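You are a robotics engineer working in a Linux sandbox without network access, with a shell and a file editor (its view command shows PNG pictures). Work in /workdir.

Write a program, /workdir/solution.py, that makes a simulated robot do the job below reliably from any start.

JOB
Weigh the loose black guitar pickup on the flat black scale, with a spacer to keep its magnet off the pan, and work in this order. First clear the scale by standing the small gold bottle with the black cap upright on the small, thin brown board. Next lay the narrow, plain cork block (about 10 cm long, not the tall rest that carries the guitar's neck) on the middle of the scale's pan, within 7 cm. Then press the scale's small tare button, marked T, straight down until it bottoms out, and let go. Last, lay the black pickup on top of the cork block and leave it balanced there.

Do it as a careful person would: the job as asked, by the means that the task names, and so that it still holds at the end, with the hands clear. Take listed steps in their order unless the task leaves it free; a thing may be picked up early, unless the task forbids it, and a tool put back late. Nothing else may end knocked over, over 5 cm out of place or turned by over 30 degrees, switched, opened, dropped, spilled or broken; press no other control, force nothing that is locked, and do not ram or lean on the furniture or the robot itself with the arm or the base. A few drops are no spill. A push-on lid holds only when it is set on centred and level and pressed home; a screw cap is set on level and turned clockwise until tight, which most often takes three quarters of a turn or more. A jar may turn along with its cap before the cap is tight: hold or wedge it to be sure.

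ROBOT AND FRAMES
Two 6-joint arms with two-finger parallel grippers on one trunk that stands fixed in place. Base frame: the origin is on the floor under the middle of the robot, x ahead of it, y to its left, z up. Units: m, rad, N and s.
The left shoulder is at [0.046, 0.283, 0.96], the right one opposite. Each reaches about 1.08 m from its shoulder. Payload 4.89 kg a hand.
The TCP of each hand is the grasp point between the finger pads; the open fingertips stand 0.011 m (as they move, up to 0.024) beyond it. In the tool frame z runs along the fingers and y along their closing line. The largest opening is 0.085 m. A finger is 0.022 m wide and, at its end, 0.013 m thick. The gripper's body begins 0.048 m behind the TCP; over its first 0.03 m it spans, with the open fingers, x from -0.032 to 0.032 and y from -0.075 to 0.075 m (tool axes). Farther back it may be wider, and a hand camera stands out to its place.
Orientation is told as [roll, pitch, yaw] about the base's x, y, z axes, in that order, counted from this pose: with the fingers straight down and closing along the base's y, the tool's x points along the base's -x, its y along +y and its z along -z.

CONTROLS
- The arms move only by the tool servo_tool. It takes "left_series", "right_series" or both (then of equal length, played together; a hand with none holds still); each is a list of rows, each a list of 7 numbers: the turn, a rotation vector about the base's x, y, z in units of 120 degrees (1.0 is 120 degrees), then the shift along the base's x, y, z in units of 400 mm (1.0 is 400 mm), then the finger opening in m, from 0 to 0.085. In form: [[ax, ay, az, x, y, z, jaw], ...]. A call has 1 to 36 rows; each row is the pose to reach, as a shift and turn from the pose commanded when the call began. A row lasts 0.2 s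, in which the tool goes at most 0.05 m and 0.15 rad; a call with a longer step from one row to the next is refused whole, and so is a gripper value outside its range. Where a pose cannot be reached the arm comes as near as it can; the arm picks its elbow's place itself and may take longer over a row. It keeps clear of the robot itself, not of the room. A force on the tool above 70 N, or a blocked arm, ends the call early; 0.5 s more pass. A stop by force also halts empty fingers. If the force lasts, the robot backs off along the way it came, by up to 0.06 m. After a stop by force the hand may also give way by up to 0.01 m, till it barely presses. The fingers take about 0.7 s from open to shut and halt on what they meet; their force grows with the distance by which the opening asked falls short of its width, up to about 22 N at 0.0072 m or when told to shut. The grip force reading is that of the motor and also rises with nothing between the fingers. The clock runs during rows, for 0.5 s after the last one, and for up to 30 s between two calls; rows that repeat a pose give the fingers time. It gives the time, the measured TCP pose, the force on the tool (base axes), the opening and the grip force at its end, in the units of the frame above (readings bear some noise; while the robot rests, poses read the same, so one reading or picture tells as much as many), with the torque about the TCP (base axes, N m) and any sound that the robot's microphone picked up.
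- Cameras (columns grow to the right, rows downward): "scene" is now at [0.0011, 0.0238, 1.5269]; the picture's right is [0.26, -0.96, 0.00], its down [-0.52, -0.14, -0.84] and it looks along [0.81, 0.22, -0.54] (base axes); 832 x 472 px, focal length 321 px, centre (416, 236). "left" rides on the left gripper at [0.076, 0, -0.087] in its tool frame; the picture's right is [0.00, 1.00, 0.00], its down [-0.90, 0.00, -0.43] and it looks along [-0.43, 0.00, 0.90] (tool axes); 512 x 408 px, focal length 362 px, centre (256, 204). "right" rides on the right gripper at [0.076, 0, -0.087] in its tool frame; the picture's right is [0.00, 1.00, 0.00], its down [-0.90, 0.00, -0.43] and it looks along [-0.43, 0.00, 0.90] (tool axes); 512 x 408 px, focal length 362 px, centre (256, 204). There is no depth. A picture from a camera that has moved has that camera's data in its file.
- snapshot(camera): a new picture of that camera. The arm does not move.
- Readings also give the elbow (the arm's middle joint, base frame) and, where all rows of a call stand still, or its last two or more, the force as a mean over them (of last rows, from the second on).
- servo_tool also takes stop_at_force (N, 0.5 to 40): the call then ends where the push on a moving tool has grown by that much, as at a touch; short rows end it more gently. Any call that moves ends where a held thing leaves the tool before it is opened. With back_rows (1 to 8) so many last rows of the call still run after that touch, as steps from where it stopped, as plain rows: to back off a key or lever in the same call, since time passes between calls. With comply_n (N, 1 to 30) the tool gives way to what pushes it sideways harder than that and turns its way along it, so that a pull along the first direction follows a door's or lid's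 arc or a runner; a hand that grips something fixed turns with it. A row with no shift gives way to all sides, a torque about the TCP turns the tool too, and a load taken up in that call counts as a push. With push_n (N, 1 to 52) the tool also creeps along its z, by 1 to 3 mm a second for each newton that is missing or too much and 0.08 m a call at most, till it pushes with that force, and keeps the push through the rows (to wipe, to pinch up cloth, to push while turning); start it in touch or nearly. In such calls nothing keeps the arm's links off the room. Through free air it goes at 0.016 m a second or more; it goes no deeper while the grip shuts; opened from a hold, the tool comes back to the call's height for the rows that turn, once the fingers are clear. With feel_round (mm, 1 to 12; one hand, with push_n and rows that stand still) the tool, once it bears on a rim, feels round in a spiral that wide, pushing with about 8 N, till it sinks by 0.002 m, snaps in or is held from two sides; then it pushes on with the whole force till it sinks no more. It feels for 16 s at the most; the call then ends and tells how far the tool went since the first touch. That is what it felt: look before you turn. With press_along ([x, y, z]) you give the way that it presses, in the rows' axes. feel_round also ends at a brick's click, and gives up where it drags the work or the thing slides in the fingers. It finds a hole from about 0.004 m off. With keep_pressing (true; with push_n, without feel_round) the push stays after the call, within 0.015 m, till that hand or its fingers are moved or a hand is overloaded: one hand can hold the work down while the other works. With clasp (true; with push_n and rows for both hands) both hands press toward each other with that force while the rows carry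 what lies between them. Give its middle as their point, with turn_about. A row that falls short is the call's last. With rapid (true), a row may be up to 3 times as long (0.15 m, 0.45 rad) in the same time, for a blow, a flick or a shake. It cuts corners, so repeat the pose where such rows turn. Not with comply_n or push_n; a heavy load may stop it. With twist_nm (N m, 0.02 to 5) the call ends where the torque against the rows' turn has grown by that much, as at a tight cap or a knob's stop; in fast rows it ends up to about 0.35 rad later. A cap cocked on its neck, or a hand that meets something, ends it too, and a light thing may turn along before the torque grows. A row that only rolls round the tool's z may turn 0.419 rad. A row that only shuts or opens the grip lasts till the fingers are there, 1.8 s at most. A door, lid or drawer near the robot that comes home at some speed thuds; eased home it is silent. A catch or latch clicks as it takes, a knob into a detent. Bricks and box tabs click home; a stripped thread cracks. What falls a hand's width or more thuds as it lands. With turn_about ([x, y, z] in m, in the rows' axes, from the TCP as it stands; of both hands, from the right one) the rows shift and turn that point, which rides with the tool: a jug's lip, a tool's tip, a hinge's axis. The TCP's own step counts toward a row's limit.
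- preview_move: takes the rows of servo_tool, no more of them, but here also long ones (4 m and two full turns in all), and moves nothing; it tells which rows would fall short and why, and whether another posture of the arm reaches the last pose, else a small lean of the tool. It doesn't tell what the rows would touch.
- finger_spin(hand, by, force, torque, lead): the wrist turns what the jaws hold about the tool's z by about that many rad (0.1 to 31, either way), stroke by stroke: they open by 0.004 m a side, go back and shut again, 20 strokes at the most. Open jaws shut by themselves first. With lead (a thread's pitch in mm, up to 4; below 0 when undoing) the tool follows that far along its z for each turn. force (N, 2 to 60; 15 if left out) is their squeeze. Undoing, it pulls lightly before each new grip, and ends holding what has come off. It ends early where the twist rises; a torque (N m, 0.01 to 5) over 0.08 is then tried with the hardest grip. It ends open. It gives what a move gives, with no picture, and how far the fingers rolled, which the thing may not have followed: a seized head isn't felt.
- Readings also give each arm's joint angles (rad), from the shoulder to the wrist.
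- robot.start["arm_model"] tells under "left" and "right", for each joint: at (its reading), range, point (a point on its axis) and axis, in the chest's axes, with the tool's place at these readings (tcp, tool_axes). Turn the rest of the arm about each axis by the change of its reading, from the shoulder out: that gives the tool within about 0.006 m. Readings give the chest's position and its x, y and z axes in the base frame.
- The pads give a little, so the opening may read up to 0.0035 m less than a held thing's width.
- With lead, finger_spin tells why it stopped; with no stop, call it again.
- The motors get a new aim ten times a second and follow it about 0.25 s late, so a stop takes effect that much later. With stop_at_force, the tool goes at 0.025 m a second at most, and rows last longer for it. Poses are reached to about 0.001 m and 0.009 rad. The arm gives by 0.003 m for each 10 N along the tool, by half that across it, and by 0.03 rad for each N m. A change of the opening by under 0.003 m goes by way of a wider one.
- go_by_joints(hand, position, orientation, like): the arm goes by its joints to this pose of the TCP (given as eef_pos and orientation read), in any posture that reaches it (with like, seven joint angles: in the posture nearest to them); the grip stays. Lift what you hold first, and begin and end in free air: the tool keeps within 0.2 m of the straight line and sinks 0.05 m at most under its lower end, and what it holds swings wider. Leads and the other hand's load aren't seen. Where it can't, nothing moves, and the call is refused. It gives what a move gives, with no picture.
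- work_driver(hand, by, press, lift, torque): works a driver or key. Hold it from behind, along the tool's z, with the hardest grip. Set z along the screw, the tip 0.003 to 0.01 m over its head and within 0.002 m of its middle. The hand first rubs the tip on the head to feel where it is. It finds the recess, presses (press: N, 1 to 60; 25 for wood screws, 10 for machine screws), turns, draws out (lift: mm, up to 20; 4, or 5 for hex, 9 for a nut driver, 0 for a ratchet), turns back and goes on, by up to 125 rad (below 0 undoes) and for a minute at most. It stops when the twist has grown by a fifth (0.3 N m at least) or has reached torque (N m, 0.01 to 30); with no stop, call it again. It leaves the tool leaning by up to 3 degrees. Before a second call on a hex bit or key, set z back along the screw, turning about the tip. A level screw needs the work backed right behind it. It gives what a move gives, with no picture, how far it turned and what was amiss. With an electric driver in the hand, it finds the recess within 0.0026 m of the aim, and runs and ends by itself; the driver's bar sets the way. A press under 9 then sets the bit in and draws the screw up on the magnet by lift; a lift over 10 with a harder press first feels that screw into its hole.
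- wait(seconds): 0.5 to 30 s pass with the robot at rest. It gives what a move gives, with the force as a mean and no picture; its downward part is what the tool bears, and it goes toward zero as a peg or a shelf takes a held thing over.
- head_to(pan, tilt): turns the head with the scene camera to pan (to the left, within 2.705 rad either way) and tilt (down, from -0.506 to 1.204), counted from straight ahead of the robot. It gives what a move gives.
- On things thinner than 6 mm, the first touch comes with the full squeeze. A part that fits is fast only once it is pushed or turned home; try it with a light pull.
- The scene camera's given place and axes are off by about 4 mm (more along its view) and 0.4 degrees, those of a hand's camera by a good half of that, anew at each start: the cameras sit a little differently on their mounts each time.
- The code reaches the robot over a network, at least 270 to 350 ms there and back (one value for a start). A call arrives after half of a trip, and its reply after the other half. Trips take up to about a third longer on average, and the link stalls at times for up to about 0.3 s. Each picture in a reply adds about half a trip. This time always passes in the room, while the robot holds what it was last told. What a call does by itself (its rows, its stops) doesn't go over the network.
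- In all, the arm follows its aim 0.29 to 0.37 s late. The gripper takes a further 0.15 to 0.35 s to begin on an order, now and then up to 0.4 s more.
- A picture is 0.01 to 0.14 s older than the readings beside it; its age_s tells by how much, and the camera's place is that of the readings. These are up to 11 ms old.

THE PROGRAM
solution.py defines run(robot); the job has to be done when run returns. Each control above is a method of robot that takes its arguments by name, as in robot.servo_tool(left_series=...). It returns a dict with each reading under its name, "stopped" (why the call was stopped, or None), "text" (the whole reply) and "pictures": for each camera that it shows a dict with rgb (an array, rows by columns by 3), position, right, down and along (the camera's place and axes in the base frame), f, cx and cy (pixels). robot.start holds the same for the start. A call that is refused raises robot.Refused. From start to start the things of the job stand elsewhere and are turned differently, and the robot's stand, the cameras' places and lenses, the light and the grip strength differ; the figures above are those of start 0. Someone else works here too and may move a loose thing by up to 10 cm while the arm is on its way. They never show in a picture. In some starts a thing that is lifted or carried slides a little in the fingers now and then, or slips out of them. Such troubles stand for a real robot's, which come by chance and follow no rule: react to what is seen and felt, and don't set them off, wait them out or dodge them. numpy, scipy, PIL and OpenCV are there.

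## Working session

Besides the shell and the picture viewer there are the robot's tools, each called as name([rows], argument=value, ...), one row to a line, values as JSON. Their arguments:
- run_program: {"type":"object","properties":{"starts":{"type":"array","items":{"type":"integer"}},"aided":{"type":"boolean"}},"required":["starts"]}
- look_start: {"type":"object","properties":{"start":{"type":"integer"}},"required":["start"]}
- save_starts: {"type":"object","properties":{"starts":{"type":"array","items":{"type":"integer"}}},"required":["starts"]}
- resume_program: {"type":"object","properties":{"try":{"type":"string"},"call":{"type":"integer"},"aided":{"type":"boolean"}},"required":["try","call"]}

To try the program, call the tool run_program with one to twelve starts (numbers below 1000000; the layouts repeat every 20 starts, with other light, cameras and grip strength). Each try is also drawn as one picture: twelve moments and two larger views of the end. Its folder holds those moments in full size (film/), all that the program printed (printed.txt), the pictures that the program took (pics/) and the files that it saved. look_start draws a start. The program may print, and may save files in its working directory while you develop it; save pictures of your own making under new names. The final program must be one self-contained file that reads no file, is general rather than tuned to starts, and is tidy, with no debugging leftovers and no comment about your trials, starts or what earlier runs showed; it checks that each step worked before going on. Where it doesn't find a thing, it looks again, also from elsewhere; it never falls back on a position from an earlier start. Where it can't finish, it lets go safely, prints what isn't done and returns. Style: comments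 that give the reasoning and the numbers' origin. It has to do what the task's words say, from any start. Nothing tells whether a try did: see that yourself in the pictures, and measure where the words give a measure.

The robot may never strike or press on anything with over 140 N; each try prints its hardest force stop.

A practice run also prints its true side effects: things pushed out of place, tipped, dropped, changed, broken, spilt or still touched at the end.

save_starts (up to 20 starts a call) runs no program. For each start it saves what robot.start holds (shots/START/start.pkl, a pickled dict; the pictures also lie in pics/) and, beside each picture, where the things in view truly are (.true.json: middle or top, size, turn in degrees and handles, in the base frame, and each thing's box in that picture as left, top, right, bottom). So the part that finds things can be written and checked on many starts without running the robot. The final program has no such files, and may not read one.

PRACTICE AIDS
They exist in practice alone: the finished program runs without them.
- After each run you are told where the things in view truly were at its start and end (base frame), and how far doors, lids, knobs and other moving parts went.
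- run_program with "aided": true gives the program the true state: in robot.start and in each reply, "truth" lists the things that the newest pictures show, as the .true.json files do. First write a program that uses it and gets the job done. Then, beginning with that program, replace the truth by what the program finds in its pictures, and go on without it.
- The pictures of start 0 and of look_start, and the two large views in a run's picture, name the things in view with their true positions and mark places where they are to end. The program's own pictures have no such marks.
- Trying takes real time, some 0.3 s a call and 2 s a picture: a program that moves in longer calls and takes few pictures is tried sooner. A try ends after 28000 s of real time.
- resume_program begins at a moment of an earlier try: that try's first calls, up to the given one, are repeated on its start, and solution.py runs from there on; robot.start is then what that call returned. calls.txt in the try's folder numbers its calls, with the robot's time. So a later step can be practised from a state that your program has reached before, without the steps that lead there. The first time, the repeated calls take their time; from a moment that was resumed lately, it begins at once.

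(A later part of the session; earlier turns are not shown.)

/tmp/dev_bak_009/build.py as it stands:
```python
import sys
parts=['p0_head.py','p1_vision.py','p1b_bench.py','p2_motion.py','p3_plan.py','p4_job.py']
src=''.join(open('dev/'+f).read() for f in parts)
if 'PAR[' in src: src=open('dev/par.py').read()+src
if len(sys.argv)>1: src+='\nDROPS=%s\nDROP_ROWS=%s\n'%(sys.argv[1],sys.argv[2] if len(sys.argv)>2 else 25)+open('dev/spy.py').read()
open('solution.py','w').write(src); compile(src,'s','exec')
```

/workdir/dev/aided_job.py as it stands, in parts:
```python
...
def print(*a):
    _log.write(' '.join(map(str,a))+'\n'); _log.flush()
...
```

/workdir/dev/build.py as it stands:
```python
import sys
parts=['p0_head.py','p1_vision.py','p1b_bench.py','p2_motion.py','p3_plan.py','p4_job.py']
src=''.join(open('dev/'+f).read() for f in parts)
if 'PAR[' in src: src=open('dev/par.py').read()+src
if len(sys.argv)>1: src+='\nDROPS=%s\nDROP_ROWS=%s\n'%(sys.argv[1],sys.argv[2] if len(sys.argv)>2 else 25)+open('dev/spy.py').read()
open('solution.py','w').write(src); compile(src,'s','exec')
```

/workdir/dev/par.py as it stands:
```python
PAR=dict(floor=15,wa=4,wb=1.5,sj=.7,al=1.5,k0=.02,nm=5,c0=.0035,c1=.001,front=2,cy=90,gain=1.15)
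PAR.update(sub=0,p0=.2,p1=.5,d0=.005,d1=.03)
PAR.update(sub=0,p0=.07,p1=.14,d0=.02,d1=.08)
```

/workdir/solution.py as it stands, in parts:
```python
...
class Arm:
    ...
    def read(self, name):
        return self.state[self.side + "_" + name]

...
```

```bash
cd /workdir && grep -A32 "FORCED DROP" runs/026_start71/log.txt | cut -c1-200; echo; grep -B2 -A14 "GRASP cork" runs/026_start63/log.txt | head -24 | cut -c1-200
```

```text
FORCED DROP pickup [ 0.752 -0.158  0.884] -1
  #62 transfer/carry/follow r 144.3 20 [ 0.742 -0.173  1.001] [-1.  0. -5.] w 0.0 [ -7.7 -14.6  88.9] F1/0 stopped in row 17 (right hand): the held thing left the tool; the commanded ['heard: thud']
NATURAL DROP pickup
  #66 bring/transfer/set_down r 150.9 5 [ 0.74  -0.175  1.135] [ 0.  0. -5.] w 0.0 [ 0.8 -0.8  0.3] F1/-0  
  #67 bring/look_at/travel r 152.5 3 [ 0.722 -0.175  1.059] [ 0.  0. -0.] w 0.0857 [ 1.9 -0.6 -1.1] F1/0  
      truth pickup [ 0.7   -0.282  0.87 ] -21.0 0
    see #68 pickup(0.699 -0.285 0.870 y159 t0 s0.83 v1.0 e3) cork(0.730 -0.053 0.897 y91 t0 s0.78 v1.0 e2) scale(0.710 -0.054 0.869 y-0 t0 s0.58 v0.5 e4) MISSING []
  #69 bring/look_at/travel r 155.9 4 [ 0.68  -0.284  1.06 ] [ 0.  0. -0.] w 0.0852 [ 1.9  1.6 -0.2] F1/0  
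    see #70 pickup(0.699 -0.284 0.870 y158 t0 s0.79 v1.0 e2) cork(0.730 -0.053 0.897 y91 t0 s0.78 v0.2 e2) scale(0.710 -0.054 0.869 y-0 t0 s0.58 v0.4 e4) MISSING []
GRASP pickup right [ 0.699 -0.284  0.887] [-22.   0.] 0.07 0.18 to [ 0.73  -0.053  0.916]
  #71 transfer/grasp/travel r 160.2 7 [ 0.702 -0.285  0.921] [  0.  -0. -22.] w 0.0703 [ 2.9 -0.6  0.6] F1/-0  
    see #72 pickup(0.698 -0.284 0.870 y160 t0 s0.87 v1.0 e2)
  #73 bring/transfer/grasp r 163.4 5 [ 0.701 -0.284  0.888] [ -0.   0. -20.] w 0.0703 [ 2.7 -0.3  0.8] F1/-0  
  #74 transfer/grasp/fingers r 165.9 2 [ 0.701 -0.284  0.888] [ -0.   0. -20.] w 0.0414 [ 2.6 -0.4  1.1] F0/-0  
  grasped True
   route pickup z 16 16 16 16 16 16 24 40 40 40 40 40 40 40 40 40 51 67 78 x 0.678..0.701
  #75 transfer/carry/follow r 169.0 17 [ 0.68  -0.212  0.928] [  0.   0. -64.] w 0.0001 [  2.5 -99.4 -37.9] F1/-0 stopped in row 10 (right hand): the held thing left the tool; the commanded 
NATURAL DROP pickup
  #76 bring/transfer/set_down r 171.0 5 [ 0.68  -0.211  0.999] [  0.   0. -64.] w 0.0001 [-0.9  1.3  0.6] F0/0  
  #77 bring/look_at/travel r 174.2 11 [ 0.659 -0.21   1.06 ] [ 0. -0.  0.] w 0.0852 [ 0.6 -0.3  0.1] F1/0  
      truth pickup [ 0.695 -0.256  0.87 ] -34.0 0
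    see #78 pickup(0.695 -0.258 0.870 y146 t0 s0.82 v1.0 e2) cork(0.731 -0.053 0.897 y90 t0 s0.70 v0.6 e2) scale(0.711 -0.053 0.869 y-1 t0 s0.61 v0.5 e4) MISSING []
  #79 bring/look_at/travel r 177.7 3 [ 0.674 -0.258  1.059] [-0.  0. -0.] w 0.0852 [ 1.1 -0.1 -0.8] F1/0  
    see #80 pickup(0.695 -0.259 0.870 y146 t0 s0.83 v1.0 e3) cork(0.731 -0.053 0.897 y90 t0 s0.70 v0.5 e2) scale(0.711 -0.053 0.869 y-1 t0 s0.61 v0.4 e4) MISSING []
GRASP pickup right [ 0.695 -0.259  0.887] [-34.   0.] 0.07 0.22 to [ 0.731 -0.053  0.916]
  #81 transfer/grasp/travel r 182.4 9 [ 0.694 -0.257  0.92 ] [  0.  -0. -34.] w 0.0703 [-1.1  1.4 -0.3] F1/-0  
    see #82 pickup(0.693 -0.257 0.870 y145 t0 s0.87 v1.0 e2)
  #83 bring/transfer/grasp r 185.5 5 [ 0.693 -0.256  0.888] [ -0.   0. -35.] w 0.0703 [-0.   0.6  0.6] F1/-0  
  #84 transfer/grasp/fingers r 188.3 2 [ 0.693 -0.256  0.888] [ -0.   0. -35.] w 0.0411 [0.1 0.7 0.9] F2/1  
  grasped True
   route pickup z 16 16 16 24 40 40 40 40 40 40 40 40 51 67 67 67 78 x 0.678..0.693
  #85 transfer/carry/follow r 192.7 15 [ 0.68  -0.101  0.966] [  0.   0. -90.] w 0.0411 [-0.3  0.1  0.1] F1/-1  
      truth pickup [ 0.68  -0.102  0.949] -90.0 0

  #29 bring/look_at/travel l 71.4 9 [0.641 0.108 1.058] [-0.  0.  0.] w 0.0854 [-3.2  2.4 -1.5] F1/0  
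    see #30 cork(0.664 0.108 0.879 y11 t0 s0.64 v1.0 e2) scale(0.761 -0.052 0.869 y0 t0 s0.52 v0.6 e2) MISSING []
GRASP cork right [0.664 0.108 0.887] [11.  0.] 0.066 0.17 to [ 0.779 -0.052  0.878]
  #31 use/park/travel l 76.9 12 [0.498 0.5   1.15 ] [0. 0. 0.] w 0.0854 [-1.8 -0.4 -0.2] F1/0  
  #32 transfer/grasp/travel r 82.0 20 [0.662 0.107 0.939] [ 0. -0. 10.] w 0.0661 [-1.8 -0.8  1.3] F1/1  
      truth cork [0.75  0.091 0.879] -167.0 0
    see #33 cork LOST
  grasped False
  #34 bring/look_at/travel r 84.7 5 [0.642 0.106 1.06 ] [-0.  0.  0.] w 0.0853 [-0.6 -1.8 -0.4] F1/0  
    see #35 cork(0.749 0.090 0.879 y12 t0 s0.68 v1.0 e2) scale(0.759 -0.054 0.869 y-1 t0 s0.55 v0.6 e4) MISSING []
  #36 bring/look_at/travel r 87.7 3 [0.718 0.085 1.059] [ 0.  0. -0.] w 0.0853 [-0.9 -0.1 -0.8] F1/0  
    see #37 cork(0.749 0.091 0.879 y12 t0 s0.72 v1.0 e1) scale(0.761 -0.052 0.869 y1 t0 s0.65 v0.6 e2) MISSING []
GRASP cork right [0.749 0.091 0.887] [12.  0.] 0.066 0.34 to [ 0.779 -0.052  0.878]
  #38 transfer/grasp/travel r 91.4 5 [0.75  0.091 0.938] [-0.  0. 12.] w 0.0662 [0.8 0.3 0.5] F1/-1  
    see #39 cork(0.749 0.091 0.879 y14 t0 s0.73 v1.0 e1)
  #40 bring/transfer/grasp r 95.2 7 [0.749 0.091 0.888] [-0.  0. 14.] w 0.0662 [-0.   0.4  0.7] F1/0  
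  #41 transfer/grasp/fingers r 97.9 2 [0.749 0.091 0.888] [-0.  0. 14.] w 0.0359 [-0.1  0.5  0.9] F1/1  
  grasped True
   route cork z 42 58 x 0.749..0.756
  #42 transfer/carry/follow r 100.2 5 [0.756 0.082 0.945] [ 0.  0. 23.] w 0.0359 [-0.4 -0.4 -1. ] F1/-1  
      truth cork [0.756 0.083 0.936] -156.0 0
    see #43 scale(0.761 -0.052 0.869 y1 t0 s0.65 v0.2 e2)
   route cork z 58 58 58 x 0.763..0.777
  #44 transfer/carry/follow r 102.8 5 [0.777 0.057 0.946] [ 0.  0. 50.] w 0.0359 [-0.5 -0.6 -0.3] F0/0  
```

```bash
cd /workdir && python3 dev/build.py && awk 'length>120{print FILENAME": "FNR": "length}' solution.py; wc -l solution.py; python3 -m pyflakes solution.py 2>&1 | head; grep -n -i -E "spy|debug|truth|open\(|trial|earlier run|start [0-9]|pickle|json" solution.py; python3 - <<'E'
import ast,re,collections
src=open('solution.py').read(); t=ast.parse(src)
names=collections.Counter(re.findall(r'[A-Za-z_]\w*',re.sub(r'#.*','',src)))
for n in ast.walk(t):
    if isinstance(n,(ast.FunctionDef,ast.ClassDef)) and names[n.name]<2: print('unused',n.name)
    if isinstance(n,ast.Name) and isinstance(n.ctx,ast.Store) and names[n.id]<2: print('unused',n.id)
    if isinstance(n,ast.Attribute) and isinstance(n.ctx,ast.Store) and names[n.attr]<2: print('unused',n.attr)
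E
cp solution.py dev/solution_027.py
```

```text
1312 solution.py
python3.13: No module named pyflakes
```

run_program(starts=[320,321,322,323,324,325,326,327,328,329])

```text
start 320: the program ran to its end; ended at 187 s after 78 calls; force stops 0; side effects: none; picture: runs/027_start320/film.png
truly, at the start (base frame, m): gold touch-up bottle middle [0.778, 0.0, 0.909], turned -90.0 degrees; fibreboard offcut middle [0.802, 0.328, 0.863], turned -73.0 degrees; cork block middle [0.675, 0.21, 0.879], turned 85.0 degrees; parts scale pan top [0.778, 0.0, 0.878], turned -90.0 degrees; parts scale tare button middle [0.674, -0.055, 0.879], slid to -0.0 (shut 0.0, open 0.002); black spare pickup middle [0.822, -0.212, 0.87], turned 142.0 degrees; gold touch-up bottle cap middle [0.778, 0.0, 0.94], turned -90.0 degrees; parts scale middle [0.76, 0.0, 0.869], turned -90.0 degrees
truly, at the end (base frame, m): gold touch-up bottle middle [0.803, 0.326, 0.897], turned -79.0 degrees; fibreboard offcut middle [0.802, 0.328, 0.863], turned -73.0 degrees; cork block middle [0.782, -0.002, 0.897], turned 90.0 degrees; parts scale pan top [0.778, 0.0, 0.878], turned -90.0 degrees; parts scale tare button middle [0.674, -0.055, 0.879], slid to -0.0 (shut 0.0, open 0.002); black spare pickup middle [0.784, -0.004, 0.926], turned 91.0 degrees; gold touch-up bottle cap middle [0.803, 0.326, 0.928], turned -79.0 degrees
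truly, parts that move: parts scale tare button slides from 0 (shut) to 2 (open) mm: -0 at the start, -0 to 2 on the way, -0 at the end; pickup selector switch turns from -22 (shut) to 22 (open) degrees: -0 at the start, -0 to -0 on the way, -0 at the end; bass thumbwheel turns from 0 (shut) to 360 (open) degrees: 0 at the start, 0 to 0 on the way, 0 at the end; tailpiece turns from 0 (shut) to 110 (open) degrees: -0 at the start, -0 to -0 on the way, -0 at the end; top tool chest drawer slides from 0 (shut) to 375 (open) mm: 0 at the start, 0 to 0 on the way, 0 at the end; neck volume knob turns from 0 (shut) to 300 (open) degrees: 0 at the start, 0 to 0 on the way, 0 at the end; neck tone knob turns from 0 (shut) to 300 (open) degrees: 0 at the start, 0 to 0 on the way, 0 at the end; second tool chest drawer slides from 0 (shut) to 375 (open) mm: 0 at the start, 0 to 0 on the way, 0 at the end
Done: bottle on the board, cork on the pan, scale tared, pickup on the cork.

start 321: the program ran to its end; ended at 194 s after 83 calls; force stops 0; side effects: none; picture: runs/027_start321/film.png
truly, at the start (base frame, m): gold touch-up bottle middle [0.778, 0.0, 0.909], turned -90.0 degrees; fibreboard offcut middle [0.727, 0.471, 0.863], turned -111.0 degrees; cork block middle [0.754, 0.245, 0.879], turned 84.0 degrees; parts scale pan top [0.778, 0.0, 0.878], turned -90.0 degrees; parts scale tare button middle [0.674, -0.055, 0.879], slid to -0.0 (shut 0.0, open 0.002); black spare pickup middle [0.767, -0.159, 0.87], turned -149.0 degrees; gold touch-up bottle cap middle [0.778, 0.0, 0.94], turned -90.0 degrees
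truly, at the end (base frame, m): gold touch-up bottle middle [0.728, 0.475, 0.897], turned -86.0 degrees; fibreboard offcut middle [0.727, 0.471, 0.863], turned -111.0 degrees; cork block middle [0.778, 0.004, 0.897], turned 89.0 degrees; parts scale pan top [0.778, 0.0, 0.878], turned -90.0 degrees; black spare pickup middle [0.77, 0.012, 0.926], turned -90.0 degrees; gold touch-up bottle cap middle [0.728, 0.475, 0.928], turned -86.0 degrees
truly, parts that move: parts scale tare button slides from 0 (shut) to 2 (open) mm: -0 at the start, -0 to 2 on the way, -0 at the end; pickup selector switch turns from -22 (shut) to 22 (open) degrees: -0 at the start, -0 to -0 on the way, -0 at the end; bass thumbwheel turns from 0 (shut) to 360 (open) degrees: 0 at the start, 0 to 0 on the way, 0 at the end; tailpiece turns from 0 (shut) to 110 (open) degrees: -0 at the start, -0 to -0 on the way, -0 at the end; top tool chest drawer slides from 0 (shut) to 375 (open) mm: 0 at the start, 0 to 0 on the way, 0 at the end; neck volume knob turns from 0 (shut) to 300 (open) degrees: 0 at the start, 0 to 0 on the way, 0 at the end; neck tone knob turns from 0 (shut) to 300 (open) degrees: 0 at the start, 0 to 0 on the way, 0 at the end; second tool chest drawer slides from 0 (shut) to 375 (open) mm: 0 at the start, 0 to 0 on the way, 0 at the end
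Done: bottle on the board, cork on the pan, scale tared, pickup on the cork.

start 322: the program ran to its end; ended at 182 s after 78 calls; force stops 0; side effects: none; picture: runs/027_start322/film.png
truly, at the start (base frame, m): gold touch-up bottle middle [0.778, -0.1, 0.909], turned -90.0 degrees; fibreboard offcut middle [0.728, 0.48, 0.863], turned 31.0 degrees; cork block middle [0.789, 0.073, 0.879], turned -86.0 degrees; parts scale pan top [0.778, -0.1, 0.878], turned -90.0 degrees; parts scale tare button middle [0.674, -0.155, 0.879], slid to -0.0 (shut 0.0, open 0.002); black spare pickup middle [0.735, -0.292, 0.87], turned -151.0 degrees; gold touch-up bottle cap middle [0.778, -0.1, 0.94], turned -90.0 degrees; parts scale middle [0.76, -0.1, 0.869], turned -90.0 degrees
truly, at the end (base frame, m): gold touch-up bottle middle [0.73, 0.489, 0.897], turned -80.0 degrees; fibreboard offcut middle [0.728, 0.48, 0.863], turned 31.0 degrees; cork block middle [0.78, -0.095, 0.897], turned -90.0 degrees; parts scale pan top [0.778, -0.1, 0.878], turned -90.0 degrees; black spare pickup middle [0.777, -0.098, 0.926], turned -89.0 degrees; gold touch-up bottle cap middle [0.73, 0.489, 0.928], turned -80.0 degrees
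truly, parts that move: parts scale tare button slides from 0 (shut) to 2 (open) mm: -0 at the start, -0 to 2 on the way, -0 at the end; pickup selector switch turns from -22 (shut) to 22 (open) degrees: -0 at the start, -0 to -0 on the way, -0 at the end; bass thumbwheel turns from 0 (shut) to 360 (open) degrees: 0 at the start, 0 to 0 on the way, 0 at the end; tailpiece turns from 0 (shut) to 110 (open) degrees: -0 at the start, -0 to -0 on the way, -0 at the end; top tool chest drawer slides from 0 (shut) to 375 (open) mm: 0 at the start, 0 to 0 on the way, 0 at the end; neck volume knob turns from 0 (shut) to 300 (open) degrees: 0 at the start, 0 to 0 on the way, 0 at the end; second tool chest drawer slides from 0 (shut) to 375 (open) mm: 0 at the start, 0 to 0 on the way, 0 at the end
Done: bottle on the board, cork on the pan, scale tared, pickup on the cork.

start 323: the program ran to its end; ended at 191 s after 81 calls; force stops 0; side effects: none; picture: runs/027_start323/film.png
truly, at the start (base frame, m): gold touch-up bottle middle [0.778, -0.05, 0.909], turned -90.0 degrees; fibreboard offcut middle [0.678, 0.397, 0.863], turned -139.0 degrees; cork block middle [0.665, 0.107, 0.879], turned -168.0 degrees; parts scale pan top [0.778, -0.05, 0.878], turned -90.0 degrees; parts scale tare button middle [0.674, -0.105, 0.879], slid to -0.0 (shut 0.0, open 0.002); black spare pickup middle [0.707, -0.309, 0.87], turned 84.0 degrees; gold touch-up bottle cap middle [0.778, -0.05, 0.94], turned -90.0 degrees; parts scale middle [0.76, -0.05, 0.869], turned -90.0 degrees
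truly, at the end (base frame, m): gold touch-up bottle middle [0.677, 0.4, 0.897], turned -90.0 degrees; fibreboard offcut middle [0.678, 0.397, 0.863], turned -139.0 degrees; cork block middle [0.774, -0.048, 0.897], turned -91.0 degrees; parts scale pan top [0.778, -0.05, 0.878], turned -90.0 degrees; parts scale tare button middle [0.674, -0.105, 0.879], slid to -0.0 (shut 0.0, open 0.002); black spare pickup middle [0.776, -0.045, 0.926], turned 90.0 degrees; gold touch-up bottle cap middle [0.677, 0.4, 0.928], turned -90.0 degrees
truly, parts that move: parts scale tare button slides from 0 (shut) to 2 (open) mm: -0 at the start, -0 to 2 on the way, -0 at the end; pickup selector switch turns from -22 (shut) to 22 (open) degrees: -0 at the start, -0 to -0 on the way, -0 at the end; bass thumbwheel turns from 0 (shut) to 360 (open) degrees: 0 at the start, 0 to 0 on the way, 0 at the end; tailpiece turns from 0 (shut) to 110 (open) degrees: -0 at the start, -0 to -0 on the way, -0 at the end; top tool chest drawer slides from 0 (shut) to 375 (open) mm: 0 at the start, 0 to 0 on the way, 0 at the end; second tool chest drawer slides from 0 (shut) to 375 (open) mm: 0 at the start, 0 to 0 on the way, 0 at the end; third tool chest drawer slides from 0 (shut) to 375 (open) mm: 0 at the start, 0 to 0 on the way, 0 at the end
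Done: bottle on the board, cork on the pan, scale tared, pickup on the cork.

start 324: the program ran to its end; ended at 186 s after 82 calls; force stops 0; side effects: none; picture: runs/027_start324/film.png
truly, at the start (base frame, m): gold touch-up bottle middle [0.778, -0.05, 0.909], turned -90.0 degrees; fibreboard offcut middle [0.72, 0.499, 0.863], turned 180.0 degrees; cork block middle [0.742, 0.327, 0.879], turned -120.0 degrees; parts scale pan top [0.778, -0.05, 0.878], turned -90.0 degrees; parts scale tare button middle [0.674, -0.105, 0.879], slid to -0.0 (shut 0.0, open 0.002); black spare pickup middle [0.703, -0.372, 0.87], turned -156.0 degrees; gold touch-up bottle cap middle [0.778, -0.05, 0.94], turned -90.0 degrees
truly, at the end (base frame, m): gold touch-up bottle middle [0.724, 0.495, 0.897], turned -79.0 degrees; fibreboard offcut middle [0.72, 0.499, 0.863], turned 180.0 degrees; cork block middle [0.786, -0.047, 0.897], turned -90.0 degrees; parts scale pan top [0.778, -0.05, 0.878], turned -90.0 degrees; parts scale tare button middle [0.674, -0.105, 0.879], slid to -0.0 (shut 0.0, open 0.002); black spare pickup middle [0.781, -0.045, 0.926], turned -88.0 degrees; gold touch-up bottle cap middle [0.724, 0.495, 0.928], turned -79.0 degrees
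truly, parts that move: parts scale tare button slides from 0 (shut) to 2 (open) mm: -0 at the start, -0 to 2 on the way, -0 at the end; pickup selector switch turns from -22 (shut) to 22 (open) degrees: -0 at the start, -0 to -0 on the way, -0 at the end; bass thumbwheel turns from 0 (shut) to 360 (open) degrees: 0 at the start, 0 to 0 on the way, 0 at the end; tailpiece turns from 0 (shut) to 110 (open) degrees: -0 at the start, -0 to -0 on the way, -0 at the end; top tool chest drawer slides from 0 (shut) to 375 (open) mm: 0 at the start, 0 to 0 on the way, 0 at the end; neck volume knob turns from 0 (shut) to 300 (open) degrees: 0 at the start, 0 to 0 on the way, 0 at the end; second tool chest drawer slides from 0 (shut) to 375 (open) mm: 0 at the start, 0 to 0 on the way, 0 at the end; soldering station switch turns from -20 (shut) to 20 (open) degrees: -20 at the start, -20 to -20 on the way, -20 at the end
Done: bottle on the board, cork on the pan, scale tared, pickup on the cork.

start 325: the program ran to its end; ended at 186 s after 88 calls; force stops 0; side effects: none; picture: runs/027_start325/film.png
truly, at the start (base frame, m): gold touch-up bottle middle [0.728, -0.05, 0.909], turned -90.0 degrees; fibreboard offcut middle [0.637, 0.359, 0.863], turned -14.0 degrees; cork block middle [0.743, 0.085, 0.879], turned 161.0 degrees; parts scale pan top [0.728, -0.05, 0.878], turned -90.0 degrees; parts scale tare button middle [0.624, -0.105, 0.879], slid to -0.0 (shut 0.0, open 0.002); black spare pickup middle [0.767, -0.239, 0.87], turned -28.0 degrees; gold touch-up bottle cap middle [0.728, -0.05, 0.94], turned -90.0 degrees; parts scale middle [0.71, -0.05, 0.869], turned -90.0 degrees
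truly, at the end (base frame, m): gold touch-up bottle middle [0.637, 0.356, 0.897], turned -91.0 degrees; fibreboard offcut middle [0.637, 0.359, 0.863], turned -14.0 degrees; cork block middle [0.73, -0.049, 0.897], turned 90.0 degrees; parts scale pan top [0.728, -0.05, 0.878], turned -90.0 degrees; parts scale tare button middle [0.624, -0.105, 0.879], slid to -0.0 (shut 0.0, open 0.002); black spare pickup middle [0.731, -0.044, 0.926], turned -87.0 degrees; gold touch-up bottle cap middle [0.637, 0.356, 0.928], turned -91.0 degrees
truly, parts that move: parts scale tare button slides from 0 (shut) to 2 (open) mm: -0 at the start, -0 to 2 on the way, -0 at the end; pickup selector switch turns from -22 (shut) to 22 (open) degrees: -0 at the start, -0 to -0 on the way, -0 at the end; bass thumbwheel turns from 0 (shut) to 360 (open) degrees: 0 at the start, 0 to 0 on the way, 0 at the end; tailpiece turns from 0 (shut) to 110 (open) degrees: -0 at the start, -0 to -0 on the way, -0 at the end; top tool chest drawer slides from 0 (shut) to 375 (open) mm: 0 at the start, 0 to 0 on the way, 0 at the end; second tool chest drawer slides from 0 (shut) to 375 (open) mm: 0 at the start, 0 to 0 on the way, 0 at the end; soldering station switch turns from -20 (shut) to 20 (open) degrees: -20 at the start, -20 to -20 on the way, -20 at the end
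Done: bottle on the board, cork on the pan, scale tared, pickup on the cork.

start 326: the program ran to its end; ended at 190 s after 77 calls; force stops 0; side effects: none; picture: runs/027_start326/film.png
truly, at the start (base frame, m): gold touch-up bottle middle [0.778, -0.1, 0.909], turned -90.0 degrees; fibreboard offcut middle [0.816, 0.501, 0.863], turned 175.0 degrees; cork block middle [0.839, 0.051, 0.879], turned -118.0 degrees; parts scale pan top [0.778, -0.1, 0.878], turned -90.0 degrees; parts scale tare button middle [0.674, -0.155, 0.879], slid to -0.0 (shut 0.0, open 0.002); black spare pickup middle [0.71, -0.42, 0.87], turned -37.0 degrees; gold touch-up bottle cap middle [0.778, -0.1, 0.94], turned -90.0 degrees; parts scale middle [0.76, -0.1, 0.869], turned -90.0 degrees
truly, at the end (base frame, m): gold touch-up bottle middle [0.818, 0.501, 0.897], turned -77.0 degrees; fibreboard offcut middle [0.816, 0.501, 0.863], turned 175.0 degrees; cork block middle [0.779, -0.1, 0.897], turned -90.0 degrees; parts scale pan top [0.778, -0.1, 0.878], turned -90.0 degrees; black spare pickup middle [0.775, -0.102, 0.926], turned -88.0 degrees; gold touch-up bottle cap middle [0.818, 0.501, 0.928], turned -77.0 degrees
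truly, parts that move: parts scale tare button slides from 0 (shut) to 2 (open) mm: -0 at the start, -0 to 2 on the way, -0 at the end; pickup selector switch turns from -22 (shut) to 22 (open) degrees: -0 at the start, -0 to -0 on the way, -0 at the end; bass thumbwheel turns from 0 (shut) to 360 (open) degrees: 0 at the start, 0 to 0 on the way, 0 at the end; tailpiece turns from 0 (shut) to 110 (open) degrees: -0 at the start, -0 to -0 on the way, -0 at the end; top tool chest drawer slides from 0 (shut) to 375 (open) mm: 0 at the start, 0 to 0 on the way, 0 at the end; second tool chest drawer slides from 0 (shut) to 375 (open) mm: 0 at the start, 0 to 0 on the way, 0 at the end; third tool chest drawer slides from 0 (shut) to 375 (open) mm: 0 at the start, 0 to 0 on the way, 0 at the end
Done: bottle on the board, cork on the pan, scale tared, pickup on the cork.

start 327: the program ran to its end; ended at 195 s after 86 calls; force stops 0; side effects: none; picture: runs/027_start327/film.png
truly, at the start (base frame, m): gold touch-up bottle middle [0.778, -0.05, 0.909], turned -90.0 degrees; fibreboard offcut middle [0.813, 0.265, 0.863], turned -120.0 degrees; cork block middle [0.67, 0.11, 0.879], turned 121.0 degrees; parts scale pan top [0.778, -0.05, 0.878], turned -90.0 degrees; parts scale tare button middle [0.674, -0.105, 0.879], slid to -0.0 (shut 0.0, open 0.002); black spare pickup middle [0.771, -0.437, 0.87], turned -177.0 degrees
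truly, at the end (base frame, m): gold touch-up bottle middle [0.814, 0.269, 0.897], turned -78.0 degrees; fibreboard offcut middle [0.813, 0.265, 0.863], turned -120.0 degrees; cork block middle [0.78, -0.043, 0.897], turned 90.0 degrees; parts scale pan top [0.778, -0.05, 0.878], turned -90.0 degrees; black spare pickup middle [0.773, -0.04, 0.926], turned -90.0 degrees; gold touch-up bottle cap middle [0.814, 0.269, 0.928], turned -78.0 degrees
truly, parts that move: parts scale tare button slides from 0 (shut) to 2 (open) mm: -0 at the start, -0 to 2 on the way, -0 at the end; pickup selector switch turns from -22 (shut) to 22 (open) degrees: -0 at the start, -0 to -0 on the way, -0 at the end; bass thumbwheel turns from 0 (shut) to 360 (open) degrees: 0 at the start, 0 to 0 on the way, 0 at the end; tailpiece turns from 0 (shut) to 110 (open) degrees: -0 at the start, -0 to -0 on the way, -0 at the end; top tool chest drawer slides from 0 (shut) to 375 (open) mm: 0 at the start, 0 to 0 on the way, 0 at the end; neck tone knob turns from 0 (shut) to 300 (open) degrees: 0 at the start, 0 to 0 on the way, 0 at the end; second tool chest drawer slides from 0 (shut) to 375 (open) mm: 0 at the start, 0 to 0 on the way, 0 at the end; soldering station switch turns from -20 (shut) to 20 (open) degrees: -20 at the start, -20 to -20 on the way, -20 at the end
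Done: bottle on the board, cork on the pan, scale tared, pickup on the cork.

start 328: the program ran to its end; ended at 174 s after 77 calls; force stops 0; side effects: none; picture: runs/027_start328/film.png
truly, at the start (base frame, m): gold touch-up bottle middle [0.778, 0.0, 0.909], turned -90.0 degrees; fibreboard offcut middle [0.805, 0.311, 0.863], turned -3.0 degrees; cork block middle [0.776, 0.186, 0.879], turned -1.0 degrees; parts scale pan top [0.778, 0.0, 0.878], turned -90.0 degrees; parts scale tare button middle [0.674, -0.055, 0.879], slid to -0.0 (shut 0.0, open 0.002); black spare pickup middle [0.808, -0.336, 0.87], turned 57.0 degrees; gold touch-up bottle cap middle [0.778, 0.0, 0.94], turned -90.0 degrees; parts scale middle [0.76, 0.0, 0.869], turned -90.0 degrees
truly, at the end (base frame, m): gold touch-up bottle middle [0.804, 0.311, 0.897], turned -78.0 degrees; fibreboard offcut middle [0.805, 0.311, 0.863], turned -3.0 degrees; cork block middle [0.78, 0.001, 0.897], turned -90.0 degrees; parts scale pan top [0.778, 0.0, 0.878], turned -90.0 degrees; black spare pickup middle [0.784, -0.002, 0.926], turned 91.0 degrees; gold touch-up bottle cap middle [0.804, 0.311, 0.928], turned -78.0 degrees
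truly, parts that move: parts scale tare button slides from 0 (shut) to 2 (open) mm: -0 at the start, -0 to 2 on the way, -0 at the end; pickup selector switch turns from -22 (shut) to 22 (open) degrees: -0 at the start, -0 to -0 on the way, -0 at the end; bass thumbwheel turns from 0 (shut) to 360 (open) degrees: 0 at the start, 0 to 0 on the way, 0 at the end; tailpiece turns from 0 (shut) to 110 (open) degrees: -0 at the start, -0 to -0 on the way, -0 at the end; top tool chest drawer slides from 0 (shut) to 375 (open) mm: 0 at the start, 0 to 0 on the way, 0 at the end; second tool chest drawer slides from 0 (shut) to 375 (open) mm: 0 at the start, 0 to 0 on the way, 0 at the end; soldering station switch turns from -20 (shut) to 20 (open) degrees: -20 at the start, -20 to -20 on the way, -20 at the end; heat dial turns from 0 (shut) to 180 (open) degrees: 0 at the start, 0 to 0 on the way, 0 at the end
Done: bottle on the board, cork on the pan, scale tared, pickup on the cork.

start 329: the program ran to its end; ended at 189 s after 78 calls; force stops 0; side effects: none; picture: runs/027_start329/film.png
truly, at the start (base frame, m): gold touch-up bottle middle [0.778, -0.1, 0.909], turned -90.0 degrees; fibreboard offcut middle [0.718, 0.185, 0.863], turned -169.0 degrees; cork block middle [0.709, 0.072, 0.879], turned -37.0 degrees; parts scale pan top [0.778, -0.1, 0.878], turned -90.0 degrees; parts scale tare button middle [0.674, -0.155, 0.879], slid to -0.0 (shut 0.0, open 0.002); black spare pickup middle [0.691, -0.433, 0.87], turned -80.0 degrees; gold touch-up bottle cap middle [0.778, -0.1, 0.94], turned -90.0 degrees; parts scale middle [0.76, -0.1, 0.869], turned -90.0 degrees
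truly, at the end (base frame, m): gold touch-up bottle middle [0.719, 0.184, 0.897], turned -92.0 degrees; fibreboard offcut middle [0.718, 0.185, 0.863], turned -169.0 degrees; cork block middle [0.782, -0.092, 0.897], turned -90.0 degrees; parts scale pan top [0.778, -0.1, 0.878], turned -90.0 degrees; black spare pickup middle [0.775, -0.092, 0.926], turned -88.0 degrees; gold touch-up bottle cap middle [0.719, 0.184, 0.928], turned -92.0 degrees
truly, parts that move: parts scale tare button slides from 0 (shut) to 2 (open) mm: -0 at the start, -0 to 2 on the way, -0 at the end; pickup selector switch turns from -22 (shut) to 22 (open) degrees: -0 at the start, -0 to -0 on the way, -0 at the end; bass thumbwheel turns from 0 (shut) to 360 (open) degrees: 0 at the start, 0 to 0 on the way, 0 at the end; tailpiece turns from 0 (shut) to 110 (open) degrees: -0 at the start, -0 to -0 on the way, -0 at the end; top tool chest drawer slides from 0 (shut) to 375 (open) mm: 0 at the start, 0 to 0 on the way, 0 at the end; neck volume knob turns from 0 (shut) to 300 (open) degrees: 0 at the start, 0 to 0 on the way, 0 at the end; second tool chest drawer slides from 0 (shut) to 375 (open) mm: 0 at the start, 0 to 0 on the way, 0 at the end; third tool chest drawer slides from 0 (shut) to 375 (open) mm: 0 at the start, 0 to 0 on the way, 0 at the end
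Done: bottle on the board, cork on the pan, scale tared, pickup on the cork.
```

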